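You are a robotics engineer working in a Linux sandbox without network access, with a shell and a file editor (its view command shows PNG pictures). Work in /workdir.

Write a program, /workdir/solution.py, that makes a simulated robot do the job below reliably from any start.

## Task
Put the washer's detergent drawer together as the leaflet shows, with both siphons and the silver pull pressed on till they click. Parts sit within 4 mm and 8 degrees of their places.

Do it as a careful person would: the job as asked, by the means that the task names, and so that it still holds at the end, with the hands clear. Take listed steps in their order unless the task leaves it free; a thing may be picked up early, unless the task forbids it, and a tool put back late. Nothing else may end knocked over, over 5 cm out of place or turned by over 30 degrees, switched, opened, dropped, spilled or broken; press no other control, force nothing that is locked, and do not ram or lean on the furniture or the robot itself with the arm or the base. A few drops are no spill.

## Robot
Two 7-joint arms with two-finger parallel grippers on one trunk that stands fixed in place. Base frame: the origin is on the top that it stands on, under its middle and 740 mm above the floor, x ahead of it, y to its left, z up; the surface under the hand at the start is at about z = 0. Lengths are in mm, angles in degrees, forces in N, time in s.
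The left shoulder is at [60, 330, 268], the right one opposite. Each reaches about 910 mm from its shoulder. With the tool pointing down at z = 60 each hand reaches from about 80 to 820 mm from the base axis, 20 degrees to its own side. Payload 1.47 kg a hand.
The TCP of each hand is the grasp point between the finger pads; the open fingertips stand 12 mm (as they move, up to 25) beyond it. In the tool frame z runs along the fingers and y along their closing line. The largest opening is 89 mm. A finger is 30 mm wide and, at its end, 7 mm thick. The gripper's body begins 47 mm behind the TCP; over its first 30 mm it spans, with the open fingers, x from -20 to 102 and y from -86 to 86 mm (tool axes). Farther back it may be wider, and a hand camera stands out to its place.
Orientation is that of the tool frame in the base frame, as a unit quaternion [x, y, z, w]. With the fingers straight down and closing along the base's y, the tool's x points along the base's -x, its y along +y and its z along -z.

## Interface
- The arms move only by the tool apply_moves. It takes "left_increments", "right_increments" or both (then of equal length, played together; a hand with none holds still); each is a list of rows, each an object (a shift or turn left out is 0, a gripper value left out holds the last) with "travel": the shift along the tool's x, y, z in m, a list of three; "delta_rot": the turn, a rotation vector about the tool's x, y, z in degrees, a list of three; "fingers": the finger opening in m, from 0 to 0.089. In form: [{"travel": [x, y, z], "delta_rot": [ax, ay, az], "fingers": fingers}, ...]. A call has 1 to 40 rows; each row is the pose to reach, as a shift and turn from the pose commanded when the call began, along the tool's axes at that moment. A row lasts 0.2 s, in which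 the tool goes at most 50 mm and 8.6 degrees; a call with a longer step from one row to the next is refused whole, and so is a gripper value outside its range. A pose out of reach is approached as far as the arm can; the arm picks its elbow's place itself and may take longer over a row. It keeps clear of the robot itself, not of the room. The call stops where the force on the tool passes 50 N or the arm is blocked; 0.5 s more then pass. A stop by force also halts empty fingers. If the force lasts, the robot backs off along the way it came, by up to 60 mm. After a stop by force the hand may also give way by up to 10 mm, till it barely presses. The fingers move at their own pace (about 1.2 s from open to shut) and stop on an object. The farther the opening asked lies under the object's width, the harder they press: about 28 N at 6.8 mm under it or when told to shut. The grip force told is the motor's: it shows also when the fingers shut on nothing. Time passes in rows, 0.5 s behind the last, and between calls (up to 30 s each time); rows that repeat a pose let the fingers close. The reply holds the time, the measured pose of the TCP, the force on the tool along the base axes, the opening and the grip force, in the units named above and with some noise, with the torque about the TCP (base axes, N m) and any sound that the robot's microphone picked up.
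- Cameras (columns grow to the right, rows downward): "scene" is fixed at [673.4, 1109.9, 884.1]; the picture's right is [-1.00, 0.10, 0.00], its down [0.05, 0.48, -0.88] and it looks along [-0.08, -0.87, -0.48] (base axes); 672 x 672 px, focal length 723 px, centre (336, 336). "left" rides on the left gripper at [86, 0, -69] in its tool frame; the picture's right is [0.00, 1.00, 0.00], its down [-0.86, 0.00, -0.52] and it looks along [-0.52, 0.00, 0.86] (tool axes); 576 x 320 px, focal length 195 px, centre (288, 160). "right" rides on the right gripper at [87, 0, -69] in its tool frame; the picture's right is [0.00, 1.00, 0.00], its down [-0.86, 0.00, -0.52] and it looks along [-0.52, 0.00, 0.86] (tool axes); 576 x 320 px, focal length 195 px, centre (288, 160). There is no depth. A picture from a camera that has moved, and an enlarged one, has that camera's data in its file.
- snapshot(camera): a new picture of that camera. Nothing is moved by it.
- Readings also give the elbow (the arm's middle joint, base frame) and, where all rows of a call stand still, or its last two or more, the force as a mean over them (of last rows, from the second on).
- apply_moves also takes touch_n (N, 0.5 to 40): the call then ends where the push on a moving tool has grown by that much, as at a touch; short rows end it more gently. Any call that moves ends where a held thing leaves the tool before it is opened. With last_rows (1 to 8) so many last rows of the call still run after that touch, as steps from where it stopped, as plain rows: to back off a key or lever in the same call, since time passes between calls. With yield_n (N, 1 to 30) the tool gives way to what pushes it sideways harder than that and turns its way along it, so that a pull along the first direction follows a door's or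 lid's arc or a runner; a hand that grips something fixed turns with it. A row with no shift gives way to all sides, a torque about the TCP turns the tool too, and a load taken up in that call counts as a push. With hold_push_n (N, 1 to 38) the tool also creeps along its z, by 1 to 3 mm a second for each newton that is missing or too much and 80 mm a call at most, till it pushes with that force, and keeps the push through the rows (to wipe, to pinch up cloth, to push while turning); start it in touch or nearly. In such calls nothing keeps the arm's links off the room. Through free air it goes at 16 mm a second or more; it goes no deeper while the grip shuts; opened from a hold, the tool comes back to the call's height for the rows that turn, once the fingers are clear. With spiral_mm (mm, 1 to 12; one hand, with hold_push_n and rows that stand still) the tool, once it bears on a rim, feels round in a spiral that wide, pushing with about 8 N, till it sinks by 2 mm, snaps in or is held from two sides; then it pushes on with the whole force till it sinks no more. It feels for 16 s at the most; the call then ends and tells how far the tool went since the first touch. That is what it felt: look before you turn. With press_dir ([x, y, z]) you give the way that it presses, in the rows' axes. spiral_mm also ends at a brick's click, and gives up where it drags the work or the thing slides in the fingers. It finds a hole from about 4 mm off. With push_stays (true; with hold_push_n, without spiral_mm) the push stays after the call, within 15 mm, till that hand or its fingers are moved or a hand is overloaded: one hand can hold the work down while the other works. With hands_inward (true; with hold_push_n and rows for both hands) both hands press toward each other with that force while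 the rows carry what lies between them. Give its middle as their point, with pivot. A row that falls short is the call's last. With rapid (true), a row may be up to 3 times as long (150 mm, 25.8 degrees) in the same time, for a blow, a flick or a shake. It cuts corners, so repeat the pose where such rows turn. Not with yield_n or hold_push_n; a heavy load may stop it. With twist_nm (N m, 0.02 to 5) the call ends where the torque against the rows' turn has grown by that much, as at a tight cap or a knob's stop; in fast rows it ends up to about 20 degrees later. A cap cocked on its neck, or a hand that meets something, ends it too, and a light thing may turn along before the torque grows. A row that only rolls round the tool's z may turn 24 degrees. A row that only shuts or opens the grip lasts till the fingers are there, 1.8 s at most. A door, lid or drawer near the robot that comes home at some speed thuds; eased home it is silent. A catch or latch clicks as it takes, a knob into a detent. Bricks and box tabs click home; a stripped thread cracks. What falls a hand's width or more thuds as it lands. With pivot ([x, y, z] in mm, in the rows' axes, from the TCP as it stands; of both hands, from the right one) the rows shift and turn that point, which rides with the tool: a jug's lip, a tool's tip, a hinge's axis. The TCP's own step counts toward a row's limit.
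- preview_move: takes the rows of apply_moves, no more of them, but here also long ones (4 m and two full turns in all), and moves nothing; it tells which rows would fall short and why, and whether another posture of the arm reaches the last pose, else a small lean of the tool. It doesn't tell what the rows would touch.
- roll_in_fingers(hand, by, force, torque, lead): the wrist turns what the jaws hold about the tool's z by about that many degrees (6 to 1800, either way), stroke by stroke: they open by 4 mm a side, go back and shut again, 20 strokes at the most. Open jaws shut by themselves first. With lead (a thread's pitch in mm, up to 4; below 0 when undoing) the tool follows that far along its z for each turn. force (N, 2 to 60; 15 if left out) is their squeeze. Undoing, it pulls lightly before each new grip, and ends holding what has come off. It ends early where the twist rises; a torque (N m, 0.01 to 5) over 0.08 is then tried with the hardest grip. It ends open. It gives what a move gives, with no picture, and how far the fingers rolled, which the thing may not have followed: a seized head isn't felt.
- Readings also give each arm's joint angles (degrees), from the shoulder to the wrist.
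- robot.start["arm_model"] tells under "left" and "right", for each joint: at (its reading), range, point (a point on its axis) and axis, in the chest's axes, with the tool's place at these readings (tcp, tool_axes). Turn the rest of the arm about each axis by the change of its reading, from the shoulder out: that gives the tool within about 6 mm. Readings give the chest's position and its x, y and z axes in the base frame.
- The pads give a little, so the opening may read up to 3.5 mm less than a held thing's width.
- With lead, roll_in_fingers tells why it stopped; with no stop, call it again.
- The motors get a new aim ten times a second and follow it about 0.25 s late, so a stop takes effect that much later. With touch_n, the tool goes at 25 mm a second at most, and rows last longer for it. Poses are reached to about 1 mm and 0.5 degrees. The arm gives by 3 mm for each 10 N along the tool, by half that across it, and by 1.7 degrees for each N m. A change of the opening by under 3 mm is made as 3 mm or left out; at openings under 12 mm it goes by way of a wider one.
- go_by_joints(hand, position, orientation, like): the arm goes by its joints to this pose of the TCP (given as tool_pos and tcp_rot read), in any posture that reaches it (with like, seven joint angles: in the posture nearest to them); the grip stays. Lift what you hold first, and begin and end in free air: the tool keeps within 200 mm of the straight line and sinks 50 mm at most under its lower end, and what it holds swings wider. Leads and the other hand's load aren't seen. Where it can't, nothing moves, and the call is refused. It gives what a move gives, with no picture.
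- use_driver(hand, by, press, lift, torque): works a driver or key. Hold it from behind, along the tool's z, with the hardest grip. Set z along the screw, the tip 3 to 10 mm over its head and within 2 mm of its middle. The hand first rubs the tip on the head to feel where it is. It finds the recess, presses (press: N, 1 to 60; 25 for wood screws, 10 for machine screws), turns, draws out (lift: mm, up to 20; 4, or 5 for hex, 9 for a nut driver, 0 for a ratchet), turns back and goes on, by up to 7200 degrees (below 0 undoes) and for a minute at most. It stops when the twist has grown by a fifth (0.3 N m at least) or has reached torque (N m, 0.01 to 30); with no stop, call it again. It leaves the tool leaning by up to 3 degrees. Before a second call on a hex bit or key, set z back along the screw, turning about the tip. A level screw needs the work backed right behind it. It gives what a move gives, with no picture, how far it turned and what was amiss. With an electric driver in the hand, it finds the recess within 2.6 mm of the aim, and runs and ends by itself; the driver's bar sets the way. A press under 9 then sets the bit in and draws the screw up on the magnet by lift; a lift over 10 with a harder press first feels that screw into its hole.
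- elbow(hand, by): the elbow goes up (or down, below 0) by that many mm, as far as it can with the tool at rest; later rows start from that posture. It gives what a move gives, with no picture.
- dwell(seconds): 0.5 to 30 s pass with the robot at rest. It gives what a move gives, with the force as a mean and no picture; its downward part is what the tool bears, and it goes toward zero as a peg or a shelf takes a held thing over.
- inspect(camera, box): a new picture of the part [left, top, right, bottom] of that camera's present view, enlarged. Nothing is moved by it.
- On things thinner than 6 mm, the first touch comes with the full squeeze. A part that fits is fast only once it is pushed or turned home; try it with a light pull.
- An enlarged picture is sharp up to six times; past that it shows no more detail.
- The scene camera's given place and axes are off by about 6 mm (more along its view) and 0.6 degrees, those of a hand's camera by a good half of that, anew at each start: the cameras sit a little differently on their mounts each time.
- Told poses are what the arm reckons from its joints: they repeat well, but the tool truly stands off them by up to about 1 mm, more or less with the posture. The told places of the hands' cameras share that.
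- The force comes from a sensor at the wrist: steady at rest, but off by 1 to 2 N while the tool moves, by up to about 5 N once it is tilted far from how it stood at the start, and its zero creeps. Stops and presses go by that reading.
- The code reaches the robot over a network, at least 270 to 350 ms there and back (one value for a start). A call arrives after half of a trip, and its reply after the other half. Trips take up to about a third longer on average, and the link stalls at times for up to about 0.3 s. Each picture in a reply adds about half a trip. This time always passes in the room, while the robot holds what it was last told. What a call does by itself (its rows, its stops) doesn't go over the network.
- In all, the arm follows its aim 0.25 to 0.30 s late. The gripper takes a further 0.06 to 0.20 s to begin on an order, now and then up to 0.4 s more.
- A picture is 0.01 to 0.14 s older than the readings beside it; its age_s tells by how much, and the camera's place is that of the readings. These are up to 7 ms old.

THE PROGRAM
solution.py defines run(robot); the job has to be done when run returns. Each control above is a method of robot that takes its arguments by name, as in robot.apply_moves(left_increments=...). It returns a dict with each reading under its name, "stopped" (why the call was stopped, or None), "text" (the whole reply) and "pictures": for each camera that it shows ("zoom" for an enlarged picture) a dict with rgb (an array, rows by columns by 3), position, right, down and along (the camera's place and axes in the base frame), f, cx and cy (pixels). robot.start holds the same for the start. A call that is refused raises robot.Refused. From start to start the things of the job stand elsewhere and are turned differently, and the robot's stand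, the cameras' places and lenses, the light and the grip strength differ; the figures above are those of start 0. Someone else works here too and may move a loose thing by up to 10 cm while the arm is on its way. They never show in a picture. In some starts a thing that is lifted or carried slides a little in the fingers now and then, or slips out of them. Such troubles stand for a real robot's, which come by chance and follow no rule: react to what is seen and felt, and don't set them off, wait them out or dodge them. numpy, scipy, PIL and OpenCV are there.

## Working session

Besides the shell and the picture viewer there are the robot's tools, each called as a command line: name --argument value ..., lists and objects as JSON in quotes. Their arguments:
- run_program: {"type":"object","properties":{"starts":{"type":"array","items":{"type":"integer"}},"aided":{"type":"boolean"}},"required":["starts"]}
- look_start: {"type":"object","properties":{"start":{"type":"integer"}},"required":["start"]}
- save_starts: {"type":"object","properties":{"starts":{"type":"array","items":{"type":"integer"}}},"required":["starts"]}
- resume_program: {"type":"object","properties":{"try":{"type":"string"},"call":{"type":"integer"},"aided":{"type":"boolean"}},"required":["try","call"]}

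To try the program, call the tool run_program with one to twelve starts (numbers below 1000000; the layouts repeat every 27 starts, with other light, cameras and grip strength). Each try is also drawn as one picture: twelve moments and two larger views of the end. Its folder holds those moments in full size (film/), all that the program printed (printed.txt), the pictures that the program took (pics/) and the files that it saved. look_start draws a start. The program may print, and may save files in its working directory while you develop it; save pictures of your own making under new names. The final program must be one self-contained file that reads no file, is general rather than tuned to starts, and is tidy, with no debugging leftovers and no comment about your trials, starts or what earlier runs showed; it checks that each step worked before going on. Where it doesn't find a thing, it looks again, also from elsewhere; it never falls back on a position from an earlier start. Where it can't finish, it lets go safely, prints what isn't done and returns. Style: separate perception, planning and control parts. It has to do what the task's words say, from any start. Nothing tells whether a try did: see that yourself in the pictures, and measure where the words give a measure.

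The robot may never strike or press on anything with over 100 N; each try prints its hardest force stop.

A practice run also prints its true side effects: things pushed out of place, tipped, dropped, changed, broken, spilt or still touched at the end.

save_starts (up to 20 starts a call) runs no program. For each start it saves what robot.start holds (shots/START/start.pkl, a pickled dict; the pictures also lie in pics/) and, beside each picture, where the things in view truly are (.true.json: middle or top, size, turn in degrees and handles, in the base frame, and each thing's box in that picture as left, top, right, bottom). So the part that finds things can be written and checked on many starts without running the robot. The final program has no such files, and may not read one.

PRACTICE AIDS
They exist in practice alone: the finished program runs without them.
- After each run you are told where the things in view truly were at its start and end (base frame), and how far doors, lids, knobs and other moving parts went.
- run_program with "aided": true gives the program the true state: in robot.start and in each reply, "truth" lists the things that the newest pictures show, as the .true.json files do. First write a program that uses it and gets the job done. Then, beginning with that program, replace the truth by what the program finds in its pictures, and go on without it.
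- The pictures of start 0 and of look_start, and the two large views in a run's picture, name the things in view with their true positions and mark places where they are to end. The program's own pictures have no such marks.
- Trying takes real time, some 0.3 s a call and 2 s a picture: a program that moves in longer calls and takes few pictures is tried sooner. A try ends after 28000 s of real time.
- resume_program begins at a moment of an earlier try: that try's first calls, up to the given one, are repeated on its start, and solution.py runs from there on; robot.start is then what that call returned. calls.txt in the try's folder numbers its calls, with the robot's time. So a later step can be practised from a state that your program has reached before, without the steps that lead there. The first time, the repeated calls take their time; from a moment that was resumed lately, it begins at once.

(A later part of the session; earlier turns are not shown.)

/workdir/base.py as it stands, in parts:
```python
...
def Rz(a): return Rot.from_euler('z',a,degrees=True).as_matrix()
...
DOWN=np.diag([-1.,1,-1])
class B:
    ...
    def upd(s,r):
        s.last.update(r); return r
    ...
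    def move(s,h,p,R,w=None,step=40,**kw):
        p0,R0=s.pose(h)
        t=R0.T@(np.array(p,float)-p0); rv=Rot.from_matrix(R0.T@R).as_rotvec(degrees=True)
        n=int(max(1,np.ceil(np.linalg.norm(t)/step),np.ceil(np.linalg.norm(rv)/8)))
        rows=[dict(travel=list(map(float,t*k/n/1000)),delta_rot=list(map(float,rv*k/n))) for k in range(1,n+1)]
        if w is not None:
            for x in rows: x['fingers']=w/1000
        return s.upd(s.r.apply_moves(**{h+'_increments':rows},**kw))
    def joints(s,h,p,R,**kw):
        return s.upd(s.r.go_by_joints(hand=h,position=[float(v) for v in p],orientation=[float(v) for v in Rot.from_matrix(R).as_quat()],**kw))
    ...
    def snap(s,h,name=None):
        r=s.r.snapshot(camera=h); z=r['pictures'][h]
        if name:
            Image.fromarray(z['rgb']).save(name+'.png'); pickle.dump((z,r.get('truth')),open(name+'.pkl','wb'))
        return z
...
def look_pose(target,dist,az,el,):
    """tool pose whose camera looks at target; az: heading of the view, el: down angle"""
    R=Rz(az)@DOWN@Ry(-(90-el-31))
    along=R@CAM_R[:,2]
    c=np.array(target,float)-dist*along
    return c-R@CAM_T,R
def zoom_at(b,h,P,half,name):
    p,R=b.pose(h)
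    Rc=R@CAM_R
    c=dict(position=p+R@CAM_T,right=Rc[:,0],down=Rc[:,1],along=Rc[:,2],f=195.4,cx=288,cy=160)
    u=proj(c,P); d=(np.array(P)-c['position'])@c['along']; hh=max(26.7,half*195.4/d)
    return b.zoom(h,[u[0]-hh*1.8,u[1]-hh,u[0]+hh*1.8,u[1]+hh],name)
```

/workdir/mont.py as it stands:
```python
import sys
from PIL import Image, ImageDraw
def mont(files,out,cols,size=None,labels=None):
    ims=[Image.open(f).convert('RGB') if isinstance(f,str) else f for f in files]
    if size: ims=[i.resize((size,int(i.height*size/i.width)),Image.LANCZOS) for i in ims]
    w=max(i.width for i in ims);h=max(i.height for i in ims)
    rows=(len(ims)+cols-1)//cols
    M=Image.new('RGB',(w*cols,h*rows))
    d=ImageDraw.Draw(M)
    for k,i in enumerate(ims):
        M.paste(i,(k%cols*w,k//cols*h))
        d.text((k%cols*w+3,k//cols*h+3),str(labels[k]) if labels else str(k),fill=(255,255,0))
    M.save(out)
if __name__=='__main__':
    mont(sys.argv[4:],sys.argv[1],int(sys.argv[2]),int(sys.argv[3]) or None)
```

View /workdir/pics/m.png

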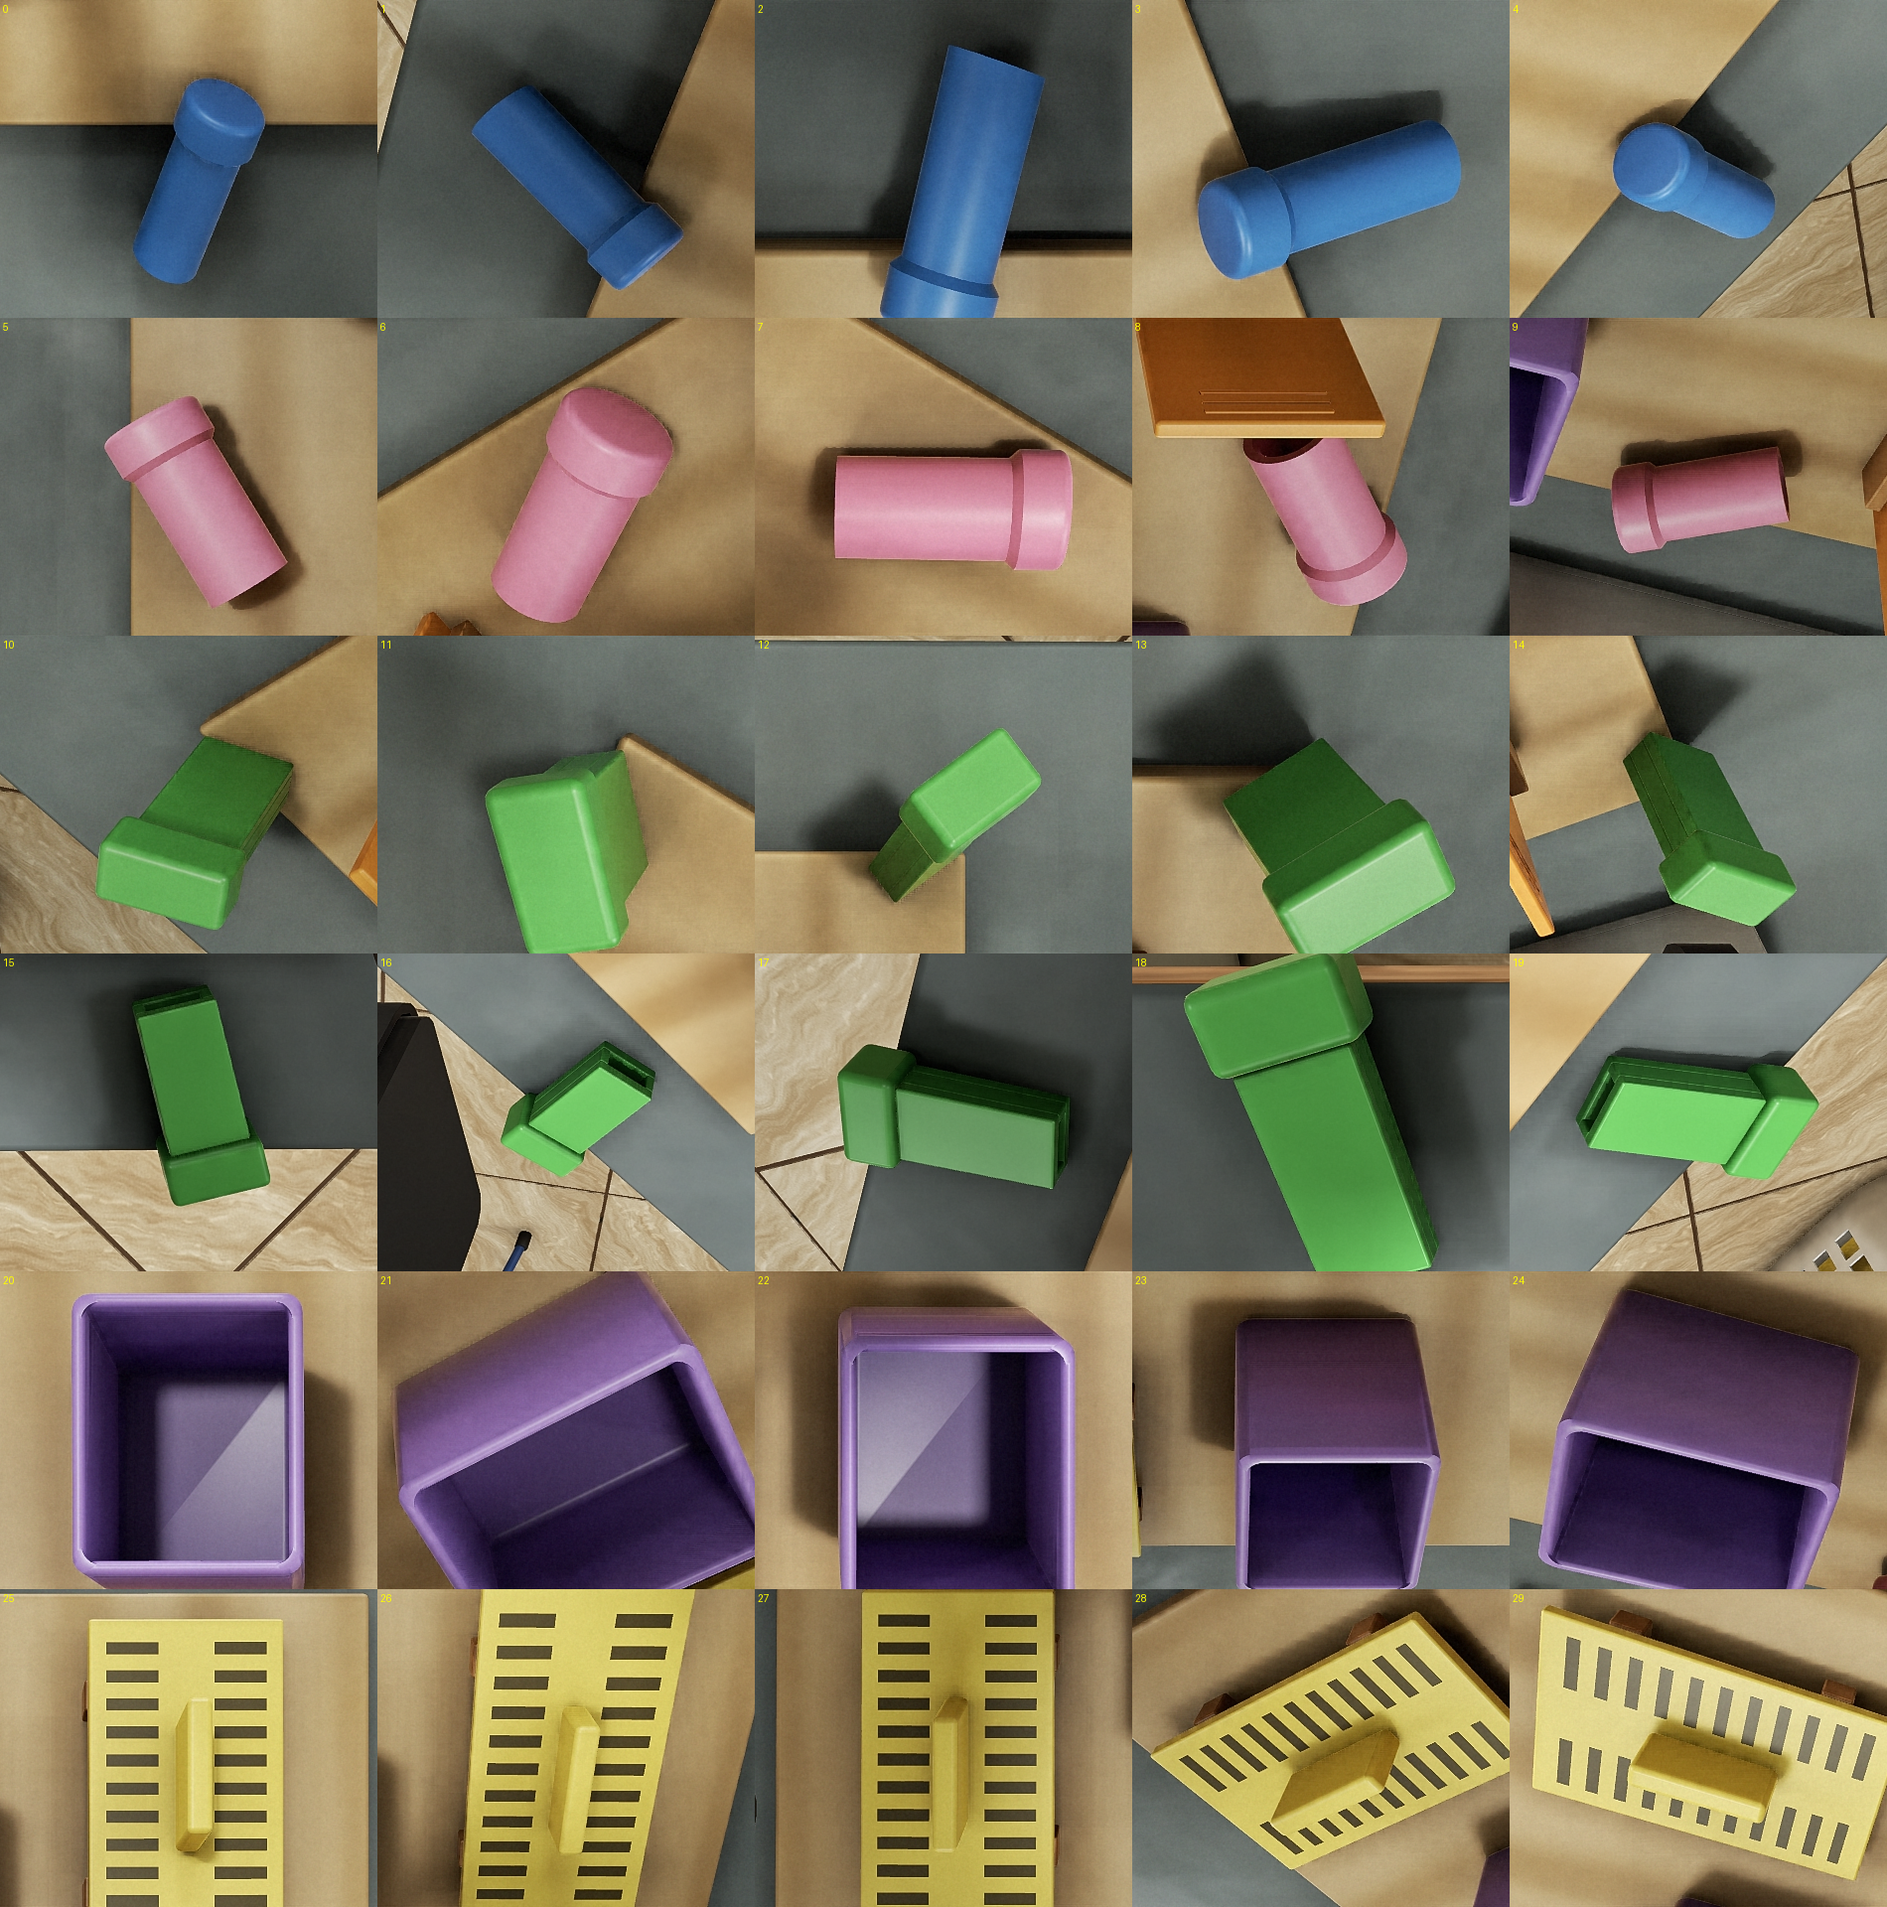

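```bash
cd /workdir; ls -l --time-style=full-iso runs/009_start1/solution.py runs/009_start1/vleft00.png runs/009_start1/vright08.png runs/009_start2/vright08.png; python3 - <<'E'
import pickle,numpy as np
np.set_printoptions(precision=1,suppress=True,linewidth=200)
from scipy.spatial.transform import Rotation as Rot
for s in (0,1,4,11,20,26):
    d=pickle.load(open(f'shots/{s}/start.pkl','rb'))
    print(s,d['chest position'],d['left_tool_pos'],d['right_tool_pos'],d['left_tcp_rot'],d['right_tcp_rot'],d['left_joint angles'],d['right_joint angles'],d['pictures']['left']['f'],d['pictures']['right']['f'])
    for h in ('left','right'):
        m=d['arm_model'][h]
        P=np.array(m['point']);A=np.array(m['axis']);A/=np.linalg.norm(A,axis=1)[:,None]
        tcp=np.array(m['tcp']);R=np.array(m['tool_axes']).T
        # to zero config
        pts=np.vstack([P,tcp]);ax=A.copy()
        for j in range(7):
            r=Rot.from_rotvec(-np.radians(m['at'][j])*ax[j]).as_matrix()
            pts[j+1:]=(pts[j+1:]-pts[j])@r.T+pts[j]; ax[j+1:]=ax[j+1:]@r.T; R=r@R
        if s in(0,20): print(h,pts.tolist() and np.round(pts,1).tolist(),np.round(ax,3).tolist(),np.round(R,3).tolist(),m['range'])
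import collections
for s in range(30):
    d=pickle.load(open(f'shots/{s}/start.pkl','rb'))
    print(s,np.round(d['left_tool_pos']),np.round(d['right_tool_pos']),d['left_tcp_rot'],d['right_tcp_rot'],d['pictures']['left']['f'],d['pictures']['left']['rgb'].shape,d['arm_model']['left']['point'][0],d['arm_model']['right']['point'][0])
E
```

```text
-rw-r--r-- 1 agent agent   3760 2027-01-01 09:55:49.375706847 +0000 runs/009_start1/solution.py
-rw-r--r-- 1 agent agent 292855 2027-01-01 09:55:53.958604864 +0000 runs/009_start1/vleft00.png
-rw-r--r-- 1 agent agent 264587 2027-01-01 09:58:09.542610583 +0000 runs/009_start1/vright08.png
-rw-r--r-- 1 agent agent 258612 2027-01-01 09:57:53.618609911 +0000 runs/009_start2/vright08.png
0 [0.2, 0.1, 268.0] [400.1, 233.0, 339.7] [357.0, -161.7, 341.7] [0.0, 1.0, 0.0, 0.0] [0.0, 1.0, -0.001, 0.0] [36.0, -25.4, -15.7, 122.0, -6.7, 82.6, -157.4] [58.5, -29.1, -21.8, 123.3, -10.5, 84.2, -139.6] 195.4 195.4
left [[60.0, 330.0, 0.0], [60.0, 330.0, 0.0], [60.0, 330.0, 293.0], [112.5, 330.0, 293.0], [35.0, 330.0, 635.6], [35.0, 330.0, 635.6], [-40.9, 330.0, 732.6], [-40.8, 330.0, 882.4]] [[0.0, 0.0, -1.0], [0.0, 1.0, 0.0], [-0.0, 0.0, -1.0], [0.0, 1.0, 0.0], [-0.0, 0.0, -1.0], [0.0, 1.0, 0.0], [-0.0, 0.0, -1.0]] [[-1.0, -0.0, 0.0], [0.0, -1.0, -0.0], [0.0, -0.0, 1.0]] [[-175.0, 175.0], [-116.0, 118.0], [-175.0, 175.0], [-3.0, 181.0], [-175.0, 175.0], [-95.0, 178.0], [-175.0, 175.0]]
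right [[60.0, -330.0, 0.0], [60.0, -330.0, 0.0], [60.0, -330.0, 293.0], [112.5, -330.0, 293.0], [35.0, -330.1, 635.5], [35.0, -330.1, 635.5], [-40.9, -330.0, 732.6], [-40.8, -330.1, 882.3]] [[0.0, 0.0, 1.0], [-0.0, 1.0, 0.0], [0.0, -0.0, 1.0], [-0.0, 1.0, 0.0], [0.0, -0.0, 1.0], [-0.0, 1.0, 0.0], [0.0, -0.0, 1.0]] [[-1.0, 0.0, 0.0], [-0.0, -1.0, -0.0], [0.0, -0.0, 1.0]] [[-175.0, 175.0], [-116.0, 118.0], [-175.0, 175.0], [-3.0, 181.0], [-175.0, 175.0], [-95.0, 178.0], [-175.0, 175.0]]
1 [-0.1, -0.0, 267.9] [439.9, 250.7, 247.0] [353.5, -168.0, 344.8] [0.0, 1.0, 0.0, 0.0] [0.0, 1.0, -0.001, 0.0] [78.6, -32.7, -56.2, 129.1, -28.1, 72.8, -143.9] [62.8, -31.3, -24.9, 123.5, -12.7, 85.6, -137.8] 195.4 195.4
4 [-0.0, -0.0, 267.9] [369.7, 278.7, 335.6] [388.0, -54.7, 341.9] [0.0, 1.0, 0.0, -0.001] [0.001, 1.0, -0.001, 0.0] [79.7, -53.0, -42.5, 125.9, -32.9, 97.2, -133.9] [35.9, -9.8, 3.7, 108.8, 0.6, 81.0, -140.4] 195.4 195.4
11 [0.1, -0.0, 268.1] [363.0, 147.5, 333.0] [552.7, -332.5, 254.8] [0.0, 1.0, 0.0, 0.0] [0.0, 1.0, 0.0, 0.001] [61.5, -27.1, -23.7, 123.1, -10.6, 82.2, -138.3] [104.4, -36.9, -86.2, 106.2, -37.6, 79.3, -152.7] 195.4 195.4
20 [-0.1, -0.1, 268.2] [463.0, 1.0, 347.6] [549.8, -330.7, 216.0] [0.0, 1.0, 0.0, 0.0] [0.001, 1.0, 0.0, 0.001] [35.2, 8.7, 4.5, 86.8, -0.7, 84.6, -140.3] [104.5, -31.3, -92.2, 111.9, -33.5, 70.2, -155.4] 195.4 195.4
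left [[60.0, 330.0, 0.0], [60.0, 330.0, 0.0], [60.0, 330.0, 293.1], [112.5, 330.0, 293.1], [35.0, 330.0, 635.5], [35.0, 330.0, 635.5], [-41.1, 330.0, 732.5], [-41.2, 330.1, 882.3]] [[0.0, 0.0, -1.0], [-0.0, 1.0, 0.0], [0.0, -0.0, -1.0], [-0.0, 1.0, -0.0], [0.0, -0.0, -1.0], [-0.0, 1.0, 0.0], [0.0, 0.0, -1.0]] [[-1.0, 0.0, -0.0], [-0.0, -1.0, -0.0], [-0.0, -0.0, 1.0]] [[-175.0, 175.0], [-116.0, 118.0], [-175.0, 175.0], [-3.0, 181.0], [-175.0, 175.0], [-95.0, 178.0], [-175.0, 175.0]]
right [[60.0, -330.0, 0.0], [60.0, -330.0, 0.0], [60.0, -330.0, 293.1], [112.5, -330.0, 293.1], [35.0, -329.9, 635.6], [35.0, -329.9, 635.6], [-41.0, -330.0, 732.6], [-41.0, -329.9, 882.4]] [[0.0, 0.0, 1.0], [-0.0, 1.0, 0.0], [0.0, 0.0, 1.0], [-0.0, 1.0, -0.0], [0.0, 0.0, 1.0], [-0.0, 1.0, -0.0], [0.0, 0.0, 1.0]] [[-1.0, 0.0, 0.0], [-0.0, -1.0, 0.0], [0.0, 0.0, 1.0]] [[-175.0, 175.0], [-116.0, 118.0], [-175.0, 175.0], [-3.0, 181.0], [-175.0, 175.0], [-95.0, 178.0], [-175.0, 175.0]]
26 [-0.0, 0.2, 268.0] [397.0, 238.5, 302.3] [366.9, -586.4, 302.8] [0.0, 1.0, 0.0, 0.0] [0.0, 1.0, 0.001, -0.001] [36.1, -26.6, -16.9, 128.9, -7.7, 76.9, -157.3] [-49.8, -15.5, 8.7, 120.4, 2.4, 75.0, 138.0] 195.4 195.4
0 [400. 233. 340.] [ 357. -162.  342.] [0.0, 1.0, 0.0, 0.0] [0.0, 1.0, -0.001, 0.0] 195.4 (320, 576, 3) [60.0, 330.0, 0.0] [60.0, -330.0, 0.0]
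1 [440. 251. 247.] [ 354. -168.  345.] [0.0, 1.0, 0.0, 0.0] [0.0, 1.0, -0.001, 0.0] 195.4 (320, 576, 3) [60.0, 330.0, 0.0] [60.0, -330.0, 0.0]
2 [408. 219. 313.] [ 376. -110.  318.] [-0.001, 1.0, 0.0, 0.0] [0.0, 1.0, 0.0, 0.0] 195.4 (320, 576, 3) [60.0, 330.0, 0.0] [60.0, -330.0, 0.0]
3 [415. 205. 298.] [ 368. -134.  336.] [0.001, 1.0, 0.0, 0.0] [0.001, 1.0, 0.0, 0.0] 195.4 (320, 576, 3) [60.0, 330.0, 0.0] [60.0, -330.0, 0.0]
4 [370. 279. 336.] [388. -55. 342.] [0.0, 1.0, 0.0, -0.001] [0.001, 1.0, -0.001, 0.0] 195.4 (320, 576, 3) [60.0, 330.0, 0.0] [60.0, -330.0, 0.0]
5 [424. 185. 266.] [ 397. -239.  279.] [0.0, 1.0, 0.001, -0.001] [0.0, 1.0, 0.001, 0.001] 195.4 (320, 576, 3) [60.0, 330.0, 0.0] [60.0, -330.0, 0.0]
6 [441. 142. 276.] [ 363. -146.  318.] [0.001, 1.0, 0.0, 0.001] [0.002, 1.0, 0.001, -0.002] 195.4 (320, 576, 3) [60.0, 330.0, 0.0] [60.0, -330.0, 0.0]
7 [360. 154. 347.] [ 375. -115.  349.] [0.001, 1.0, 0.0, 0.0] [0.001, 1.0, 0.0, 0.0] 195.4 (320, 576, 3) [60.0, 330.0, 0.0] [60.0, -330.0, 0.0]
8 [447. 233. 320.] [ 359. -156.  320.] [0.0, 1.0, 0.001, 0.0] [0.001, 1.0, 0.0, 0.0] 195.4 (320, 576, 3) [60.0, 330.0, 0.0] [60.0, -330.0, 0.0]
9 [428. 175. 299.] [ 422. -190.  276.] [0.0, 1.0, 0.0, 0.0] [0.001, 1.0, -0.001, 0.0] 195.4 (320, 576, 3) [60.0, 330.0, 0.0] [60.0, -330.0, 0.0]
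10 [426. 180. 291.] [ 363. -145.  325.] [0.0, 1.0, -0.001, 0.0] [0.0, 1.0, 0.0, 0.0] 195.4 (320, 576, 3) [60.0, 330.0, 0.0] [60.0, -330.0, 0.0]
11 [363. 148. 333.] [ 553. -332.  255.] [0.0, 1.0, 0.0, 0.0] [0.0, 1.0, 0.0, 0.001] 195.4 (320, 576, 3) [60.0, 330.0, 0.0] [60.0, -330.0, 0.0]
12 [416. 202. 303.] [ 439. -146.  254.] [0.001, 1.0, 0.0, 0.0] [0.001, 1.0, 0.0, 0.0] 195.4 (320, 576, 3) [60.0, 330.0, 0.0] [60.0, -330.0, 0.0]
13 [426. 180. 266.] [ 413. -208.  302.] [-0.001, 1.0, 0.0, -0.001] [0.001, 1.0, 0.002, 0.001] 195.4 (320, 576, 3) [60.0, 330.0, 0.0] [60.0, -330.0, 0.0]
14 [444. 251. 293.] [ 372. -122.  322.] [0.001, 1.0, 0.0, 0.0] [0.001, 1.0, 0.0, 0.0] 195.4 (320, 576, 3) [60.0, 330.0, 0.0] [60.0, -330.0, 0.0]
15 [384. 565. 314.] [ 384. -257.  348.] [0.0, 1.0, 0.0, 0.0] [0.0, 1.0, 0.0, 0.0] 195.4 (320, 576, 3) [60.0, 330.0, 0.0] [60.0, -330.0, 0.0]
16 [357. 161. 329.] [ 359. -156.  353.] [0.0, 1.0, 0.0, 0.0] [0.0, 1.0, 0.0, 0.0] 195.4 (320, 576, 3) [60.0, 330.0, 0.0] [60.0, -330.0, 0.0]
17 [567. 354. 245.] [ 431. -169.  280.] [0.0, 1.0, -0.002, 0.001] [0.001, 1.0, 0.0, 0.0] 195.4 (320, 576, 3) [60.0, 330.0, 0.0] [60.0, -330.0, 0.0]
18 [429. 174. 253.] [ 437. -238.  301.] [0.001, 1.0, 0.0, 0.0] [0.001, 1.0, -0.001, -0.001] 195.4 (320, 576, 3) [60.0, 330.0, 0.0] [60.0, -330.0, 0.0]
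19 [373. 340. 327.] [458. -68. 257.] [-0.001, 1.0, 0.0, 0.0] [0.001, 1.0, 0.001, 0.0] 195.4 (320, 576, 3) [60.0, 330.0, 0.0] [60.0, -330.0, 0.0]
20 [463.   1. 348.] [ 550. -331.  216.] [0.0, 1.0, 0.0, 0.0] [0.001, 1.0, 0.0, 0.001] 195.4 (320, 576, 3) [60.0, 330.0, 0.0] [60.0, -330.0, 0.0]
21 [424. 187. 308.] [ 440. -144.  264.] [0.0, 1.0, 0.001, 0.0] [0.0, 1.0, 0.0, 0.002] 195.4 (320, 576, 3) [60.0, 330.0, 0.0] [60.0, -330.0, 0.0]
22 [393. 244. 285.] [ 372. -581.  320.] [0.0, 1.0, 0.0, 0.0] [-0.001, 1.0, 0.001, 0.0] 195.4 (320, 576, 3) [60.0, 330.0, 0.0] [60.0, -330.0, 0.0]
23 [367. 138. 341.] [ 398. -235.  298.] [0.001, 1.0, 0.0, 0.0] [0.0, 1.0, -0.001, 0.0] 195.4 (320, 576, 3) [60.0, 330.0, 0.0] [60.0, -330.0, 0.0]
24 [372. 121. 339.] [ 396. -240.  337.] [0.001, 1.0, 0.0, 0.0] [0.001, 1.0, 0.0, 0.0] 195.4 (320, 576, 3) [60.0, 330.0, 0.0] [60.0, -330.0, 0.0]
25 [413. 210. 307.] [ 442. -138.  278.] [0.001, 1.0, 0.001, -0.001] [0.001, 1.0, 0.0, 0.0] 195.4 (320, 576, 3) [60.0, 330.0, 0.0] [60.0, -330.0, 0.0]
26 [397. 238. 302.] [ 367. -586.  303.] [0.0, 1.0, 0.0, 0.0] [0.0, 1.0, 0.001, -0.001] 195.4 (320, 576, 3) [60.0, 330.0, 0.0] [60.0, -330.0, 0.0]
27 [357. 160. 348.] [ 461. -655.  244.] [0.001, 1.0, 0.0, 0.0] [0.0, 1.0, 0.0, 0.0] 195.4 (320, 576, 3) [60.0, 330.0, 0.0] [60.0, -330.0, 0.0]
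28 [397. 239. 311.] [ 372. -124.  326.] [0.0, 1.0, 0.0, 0.0] [0.0, 1.0, 0.0, 0.0] 195.4 (320, 576, 3) [60.0, 330.0, 0.0] [60.0, -330.0, 0.0]
29 [448. 290. 342.] [ 470. -642.  249.] [0.001, 1.0, 0.0, 0.0] [0.001, 1.0, 0.0, -0.001] 195.4 (320, 576, 3) [60.0, 330.0, 0.0] [60.0, -330.0, 0.0]
```

```bash
cd /workdir; cat base.py > solution.py; cat >> solution.py <<'E'
def run(robot):
    b=B(robot)
    T={t['name']:t for t in robot.start['truth']}
    log=[]
    P=np.array([520,-60,200.])
    b.move('left',[480,330,330],DOWN)
    b.move('right',P,DOWN)
    b.move('left',[480,300,300],Rz(90)@DOWN)
    b.move('left',[480,300,300],Rz(180)@DOWN)
    b.move('left',[480,300,300],Rz(270)@DOWN)
    p,R=look_pose(P+[0,0,40],330,270,0)
    r=b.move('left',p,R); print(r['text'])
    for yaw in (0,-90,-180,-270):
        for w in (89,60,30,12,0):
            b.move('right',P,Rz(yaw)@DOWN,w=w)
            r=b.move('right',P,Rz(yaw)@DOWN,w=w)
            r=b.upd(robot.dwell(seconds=1.5))
            n=f'g{-yaw}_{w}'
            if w in (89,0): zoom_at(b,'left',P+[0,0,90],150,n+'_far')
            zoom_at(b,'left',P+[0,0,20],60,n)
            if yaw==0: b.snap('right',f'own_{w}')
            log.append((n,{k:v for k,v in b.last.items() if k not in('pictures','truth')}))
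            print(n,r['right_width'],r['right_gripper_force'],r['right_tool_pos'])
    pickle.dump(log,open('log.pkl','wb'))
    b.move('left',[480,330,330],Rz(270)@DOWN)
    for like in ([0,0,0,90,0,90,0],[60,-30,-60,100,-30,80,-100],[-60,-30,60,100,30,80,100]):
        t=b.last['time']
        try:
            r=b.joints('right',[500,-300,200],Rz(-90)@DOWN,like=like)
            print(like,r['time']-t,r['right_joint angles'],r['right_tool_pos'],r['right_elbow'],r['text'][-300:], r.keys())
            r=b.move('right',[500,-300,150],Rz(-90)@DOWN)
            print(r['right_joint angles'])
        except robot.Refused as e: print(e)
E
```

```text
(no output)
```

run_program --starts '[1]' --aided true

```text
start 1: the program ran to its end; ended at 157 s after 106 calls; force stops 0; side effects: none; picture: runs/010_start1/film.png
truly, at the start (base frame, mm): detergent drawer shell middle [542.0, 7.0, 20.0], turned 86.0 degrees; teal flap middle [604.0, -199.0, 35.0], turned 92.0 degrees; dark sieve middle [607.0, -299.0, 35.0], turned 92.0 degrees; orange flap middle [615.0, 195.0, 35.0], turned 90.0 degrees; gel cup middle [481.0, 216.0, 32.0], turned -180.0 degrees; slotted cover middle [455.0, 295.0, 27.0], turned 90.0 degrees; release catch middle [657.0, 159.0, 32.0], turned -53.0 degrees; drawer front panel middle [432.0, -255.0, 43.0], turned 92.0 degrees; blue siphon middle [671.0, 273.0, 14.0], turned -55.0 degrees; pink siphon middle [562.0, 166.0, 20.0], turned -49.0 degrees; silver drawer pull middle [507.0, -195.0, 19.0], turned -147.0 degrees; insert board middle [530.0, 245.0, 11.0], turned 90.0 degrees; detergent drawer leaflet middle [212.0, 45.0, 133.0], turned 85.0 degrees; panel board middle [531.0, -252.0, 11.0], turned 92.0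 degrees
truly, at the end (base frame, mm): detergent drawer shell middle [542.0, 7.0, 20.0], turned 86.0 degrees; teal flap middle [604.0, -199.0, 35.0], turned 92.0 degrees; dark sieve middle [607.0, -299.0, 35.0], turned 92.0 degrees; orange flap middle [615.0, 195.0, 35.0], turned 90.0 degrees; gel cup middle [481.0, 216.0, 32.0], turned -180.0 degrees; slotted cover middle [455.0, 295.0, 27.0], turned 90.0 degrees; release catch middle [657.0, 159.0, 32.0], turned -53.0 degrees; drawer front panel middle [432.0, -255.0, 43.0], turned 92.0 degrees; blue siphon middle [671.0, 273.0, 14.0], turned -55.0 degrees; pink siphon middle [562.0, 166.0, 20.0], turned -49.0 degrees; silver drawer pull middle [507.0, -195.0, 19.0], turned -147.0 degrees; panel board middle [531.0, -252.0, 11.0], turned 92.0 degrees; insert board middle [530.0, 245.0, 11.0], turned 90.0 degrees; detergent drawer leaflet middle [212.0, 45.0, 133.0], turned 85.0 degrees
: [0.1, 0.2, 0.1]
right_wrist_torque: [-0.02, 0.02, 0.0]
right_width: 0.0
right_gripper_force: 22.1
right_joint angles: [44.4, -4.7, -39.7, 125.8, -3.5, 58.0, -83.3]
right_elbow: [95.0, -342.8, 563.0]
chest position: [-0.1, -0.0, 267.9]
chest axes: [[1.0, 0.0, 0.0], [0.0, 1.0, 0.0], [0.0, 0.0, 1.0]] dict_keys(['stopped', 'text', 'time', 'left_tool_pos', 'left_tcp_rot', 'left_wrist_force', 'left_wrist_torque', 'left_width', 'left_gripper_force', 'left_joint angles', 'left_elbow', 'right_tool_pos', 'right_tcp_rot', 'right_wrist_force', 'right_wrist_torque', 'right_width', 'right_gripper_force', 'right_joint angles', 'right_elbow', 'chest position', 'chest axes', 'truth', 'pictures'])
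[43.7, 0.3, -39.8, 130.4, 0.0, 49.2, -86.5]
[60, -30, -60, 100, -30, 80, -100] 1.200000000000017 [43.3, -4.9, -38.6, 126.1, -3.7, 57.6, -83.2] [499.6, -300.3, 199.8] [94.0, -342.9, 562.8]  [0.0, 0.1, -0.1]
right_wrist_torque: [-0.01, 0.01, 0.0]
right_width: 0.0
right_gripper_force: 23.0
right_joint angles: [43.3, -4.9, -38.6, 126.1, -3.7, 57.6, -83.2]
right_elbow: [94.0, -342.9, 562.8]
chest position: [-0.1, -0.0, 267.9]
chest axes: [[1.0, 0.0, 0.0], [0.0, 1.0, 0.0], [0.0, 0.0, 1.0]] dict_keys(['stopped', 'text', 'time', 'left_tool_pos', 'left_tcp_rot', 'left_wrist_force', 'left_wrist_torque', 'left_width', 'left_gripper_force', 'left_joint angles', 'left_elbow', 'right_tool_pos', 'right_tcp_rot', 'right_wrist_force', 'right_wrist_torque', 'right_width', 'right_gripper_force', 'right_joint angles', 'right_elbow', 'chest position', 'chest axes', 'truth', 'pictures'])
[42.7, 0.6, -38.8, 130.0, 0.4, 49.7, -86.3]
[-60, -30, 60, 100, 30, 80, 100] 4.200000000000017 [-66.6, 87.3, 115.8, 118.7, -74.4, 111.0, -34.3] [500.2, -300.5, 200.2] [218.9, -579.1, 304.9] 0.0]
right_wrist_torque: [-0.12, 0.06, -0.01]
right_width: 0.0
right_gripper_force: 22.6
right_joint angles: [-66.6, 87.3, 115.8, 118.7, -74.4, 111.0, -34.3]
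right_elbow: [218.9, -579.1, 304.9]
chest position: [-0.1, -0.0, 267.9]
chest axes: [[1.0, -0.0001, 0.0], [0.0001, 1.0, 0.0], [0.0, 0.0, 1.0]] dict_keys(['stopped', 'text', 'time', 'left_tool_pos', 'left_tcp_rot', 'left_wrist_force', 'left_wrist_torque', 'left_width', 'left_gripper_force', 'left_joint angles', 'left_elbow', 'right_tool_pos', 'right_tcp_rot', 'right_wrist_force', 'right_wrist_torque', 'right_width', 'right_gripper_force', 'right_joint angles', 'right_elbow', 'chest position', 'chest axes', 'truth', 'pictures'])
[-68.7, 91.3, 110.3, 123.0, -79.7, 107.6, -34.3]
```

```bash
cd /workdir; d=$(ls -d runs/* | tail -1); echo $d; python3 - <<E
from mont import *
import glob
L=['g0_89_far','g90_89_far','g270_0_far','g0_89','g0_30','g0_0','g90_89','g90_30','g90_0','own_89','own_30','own_0']
mont(['$d/'+n+'.png' for n in L],'pics/m.png',3)
E
```

```text
runs/010_start1
```

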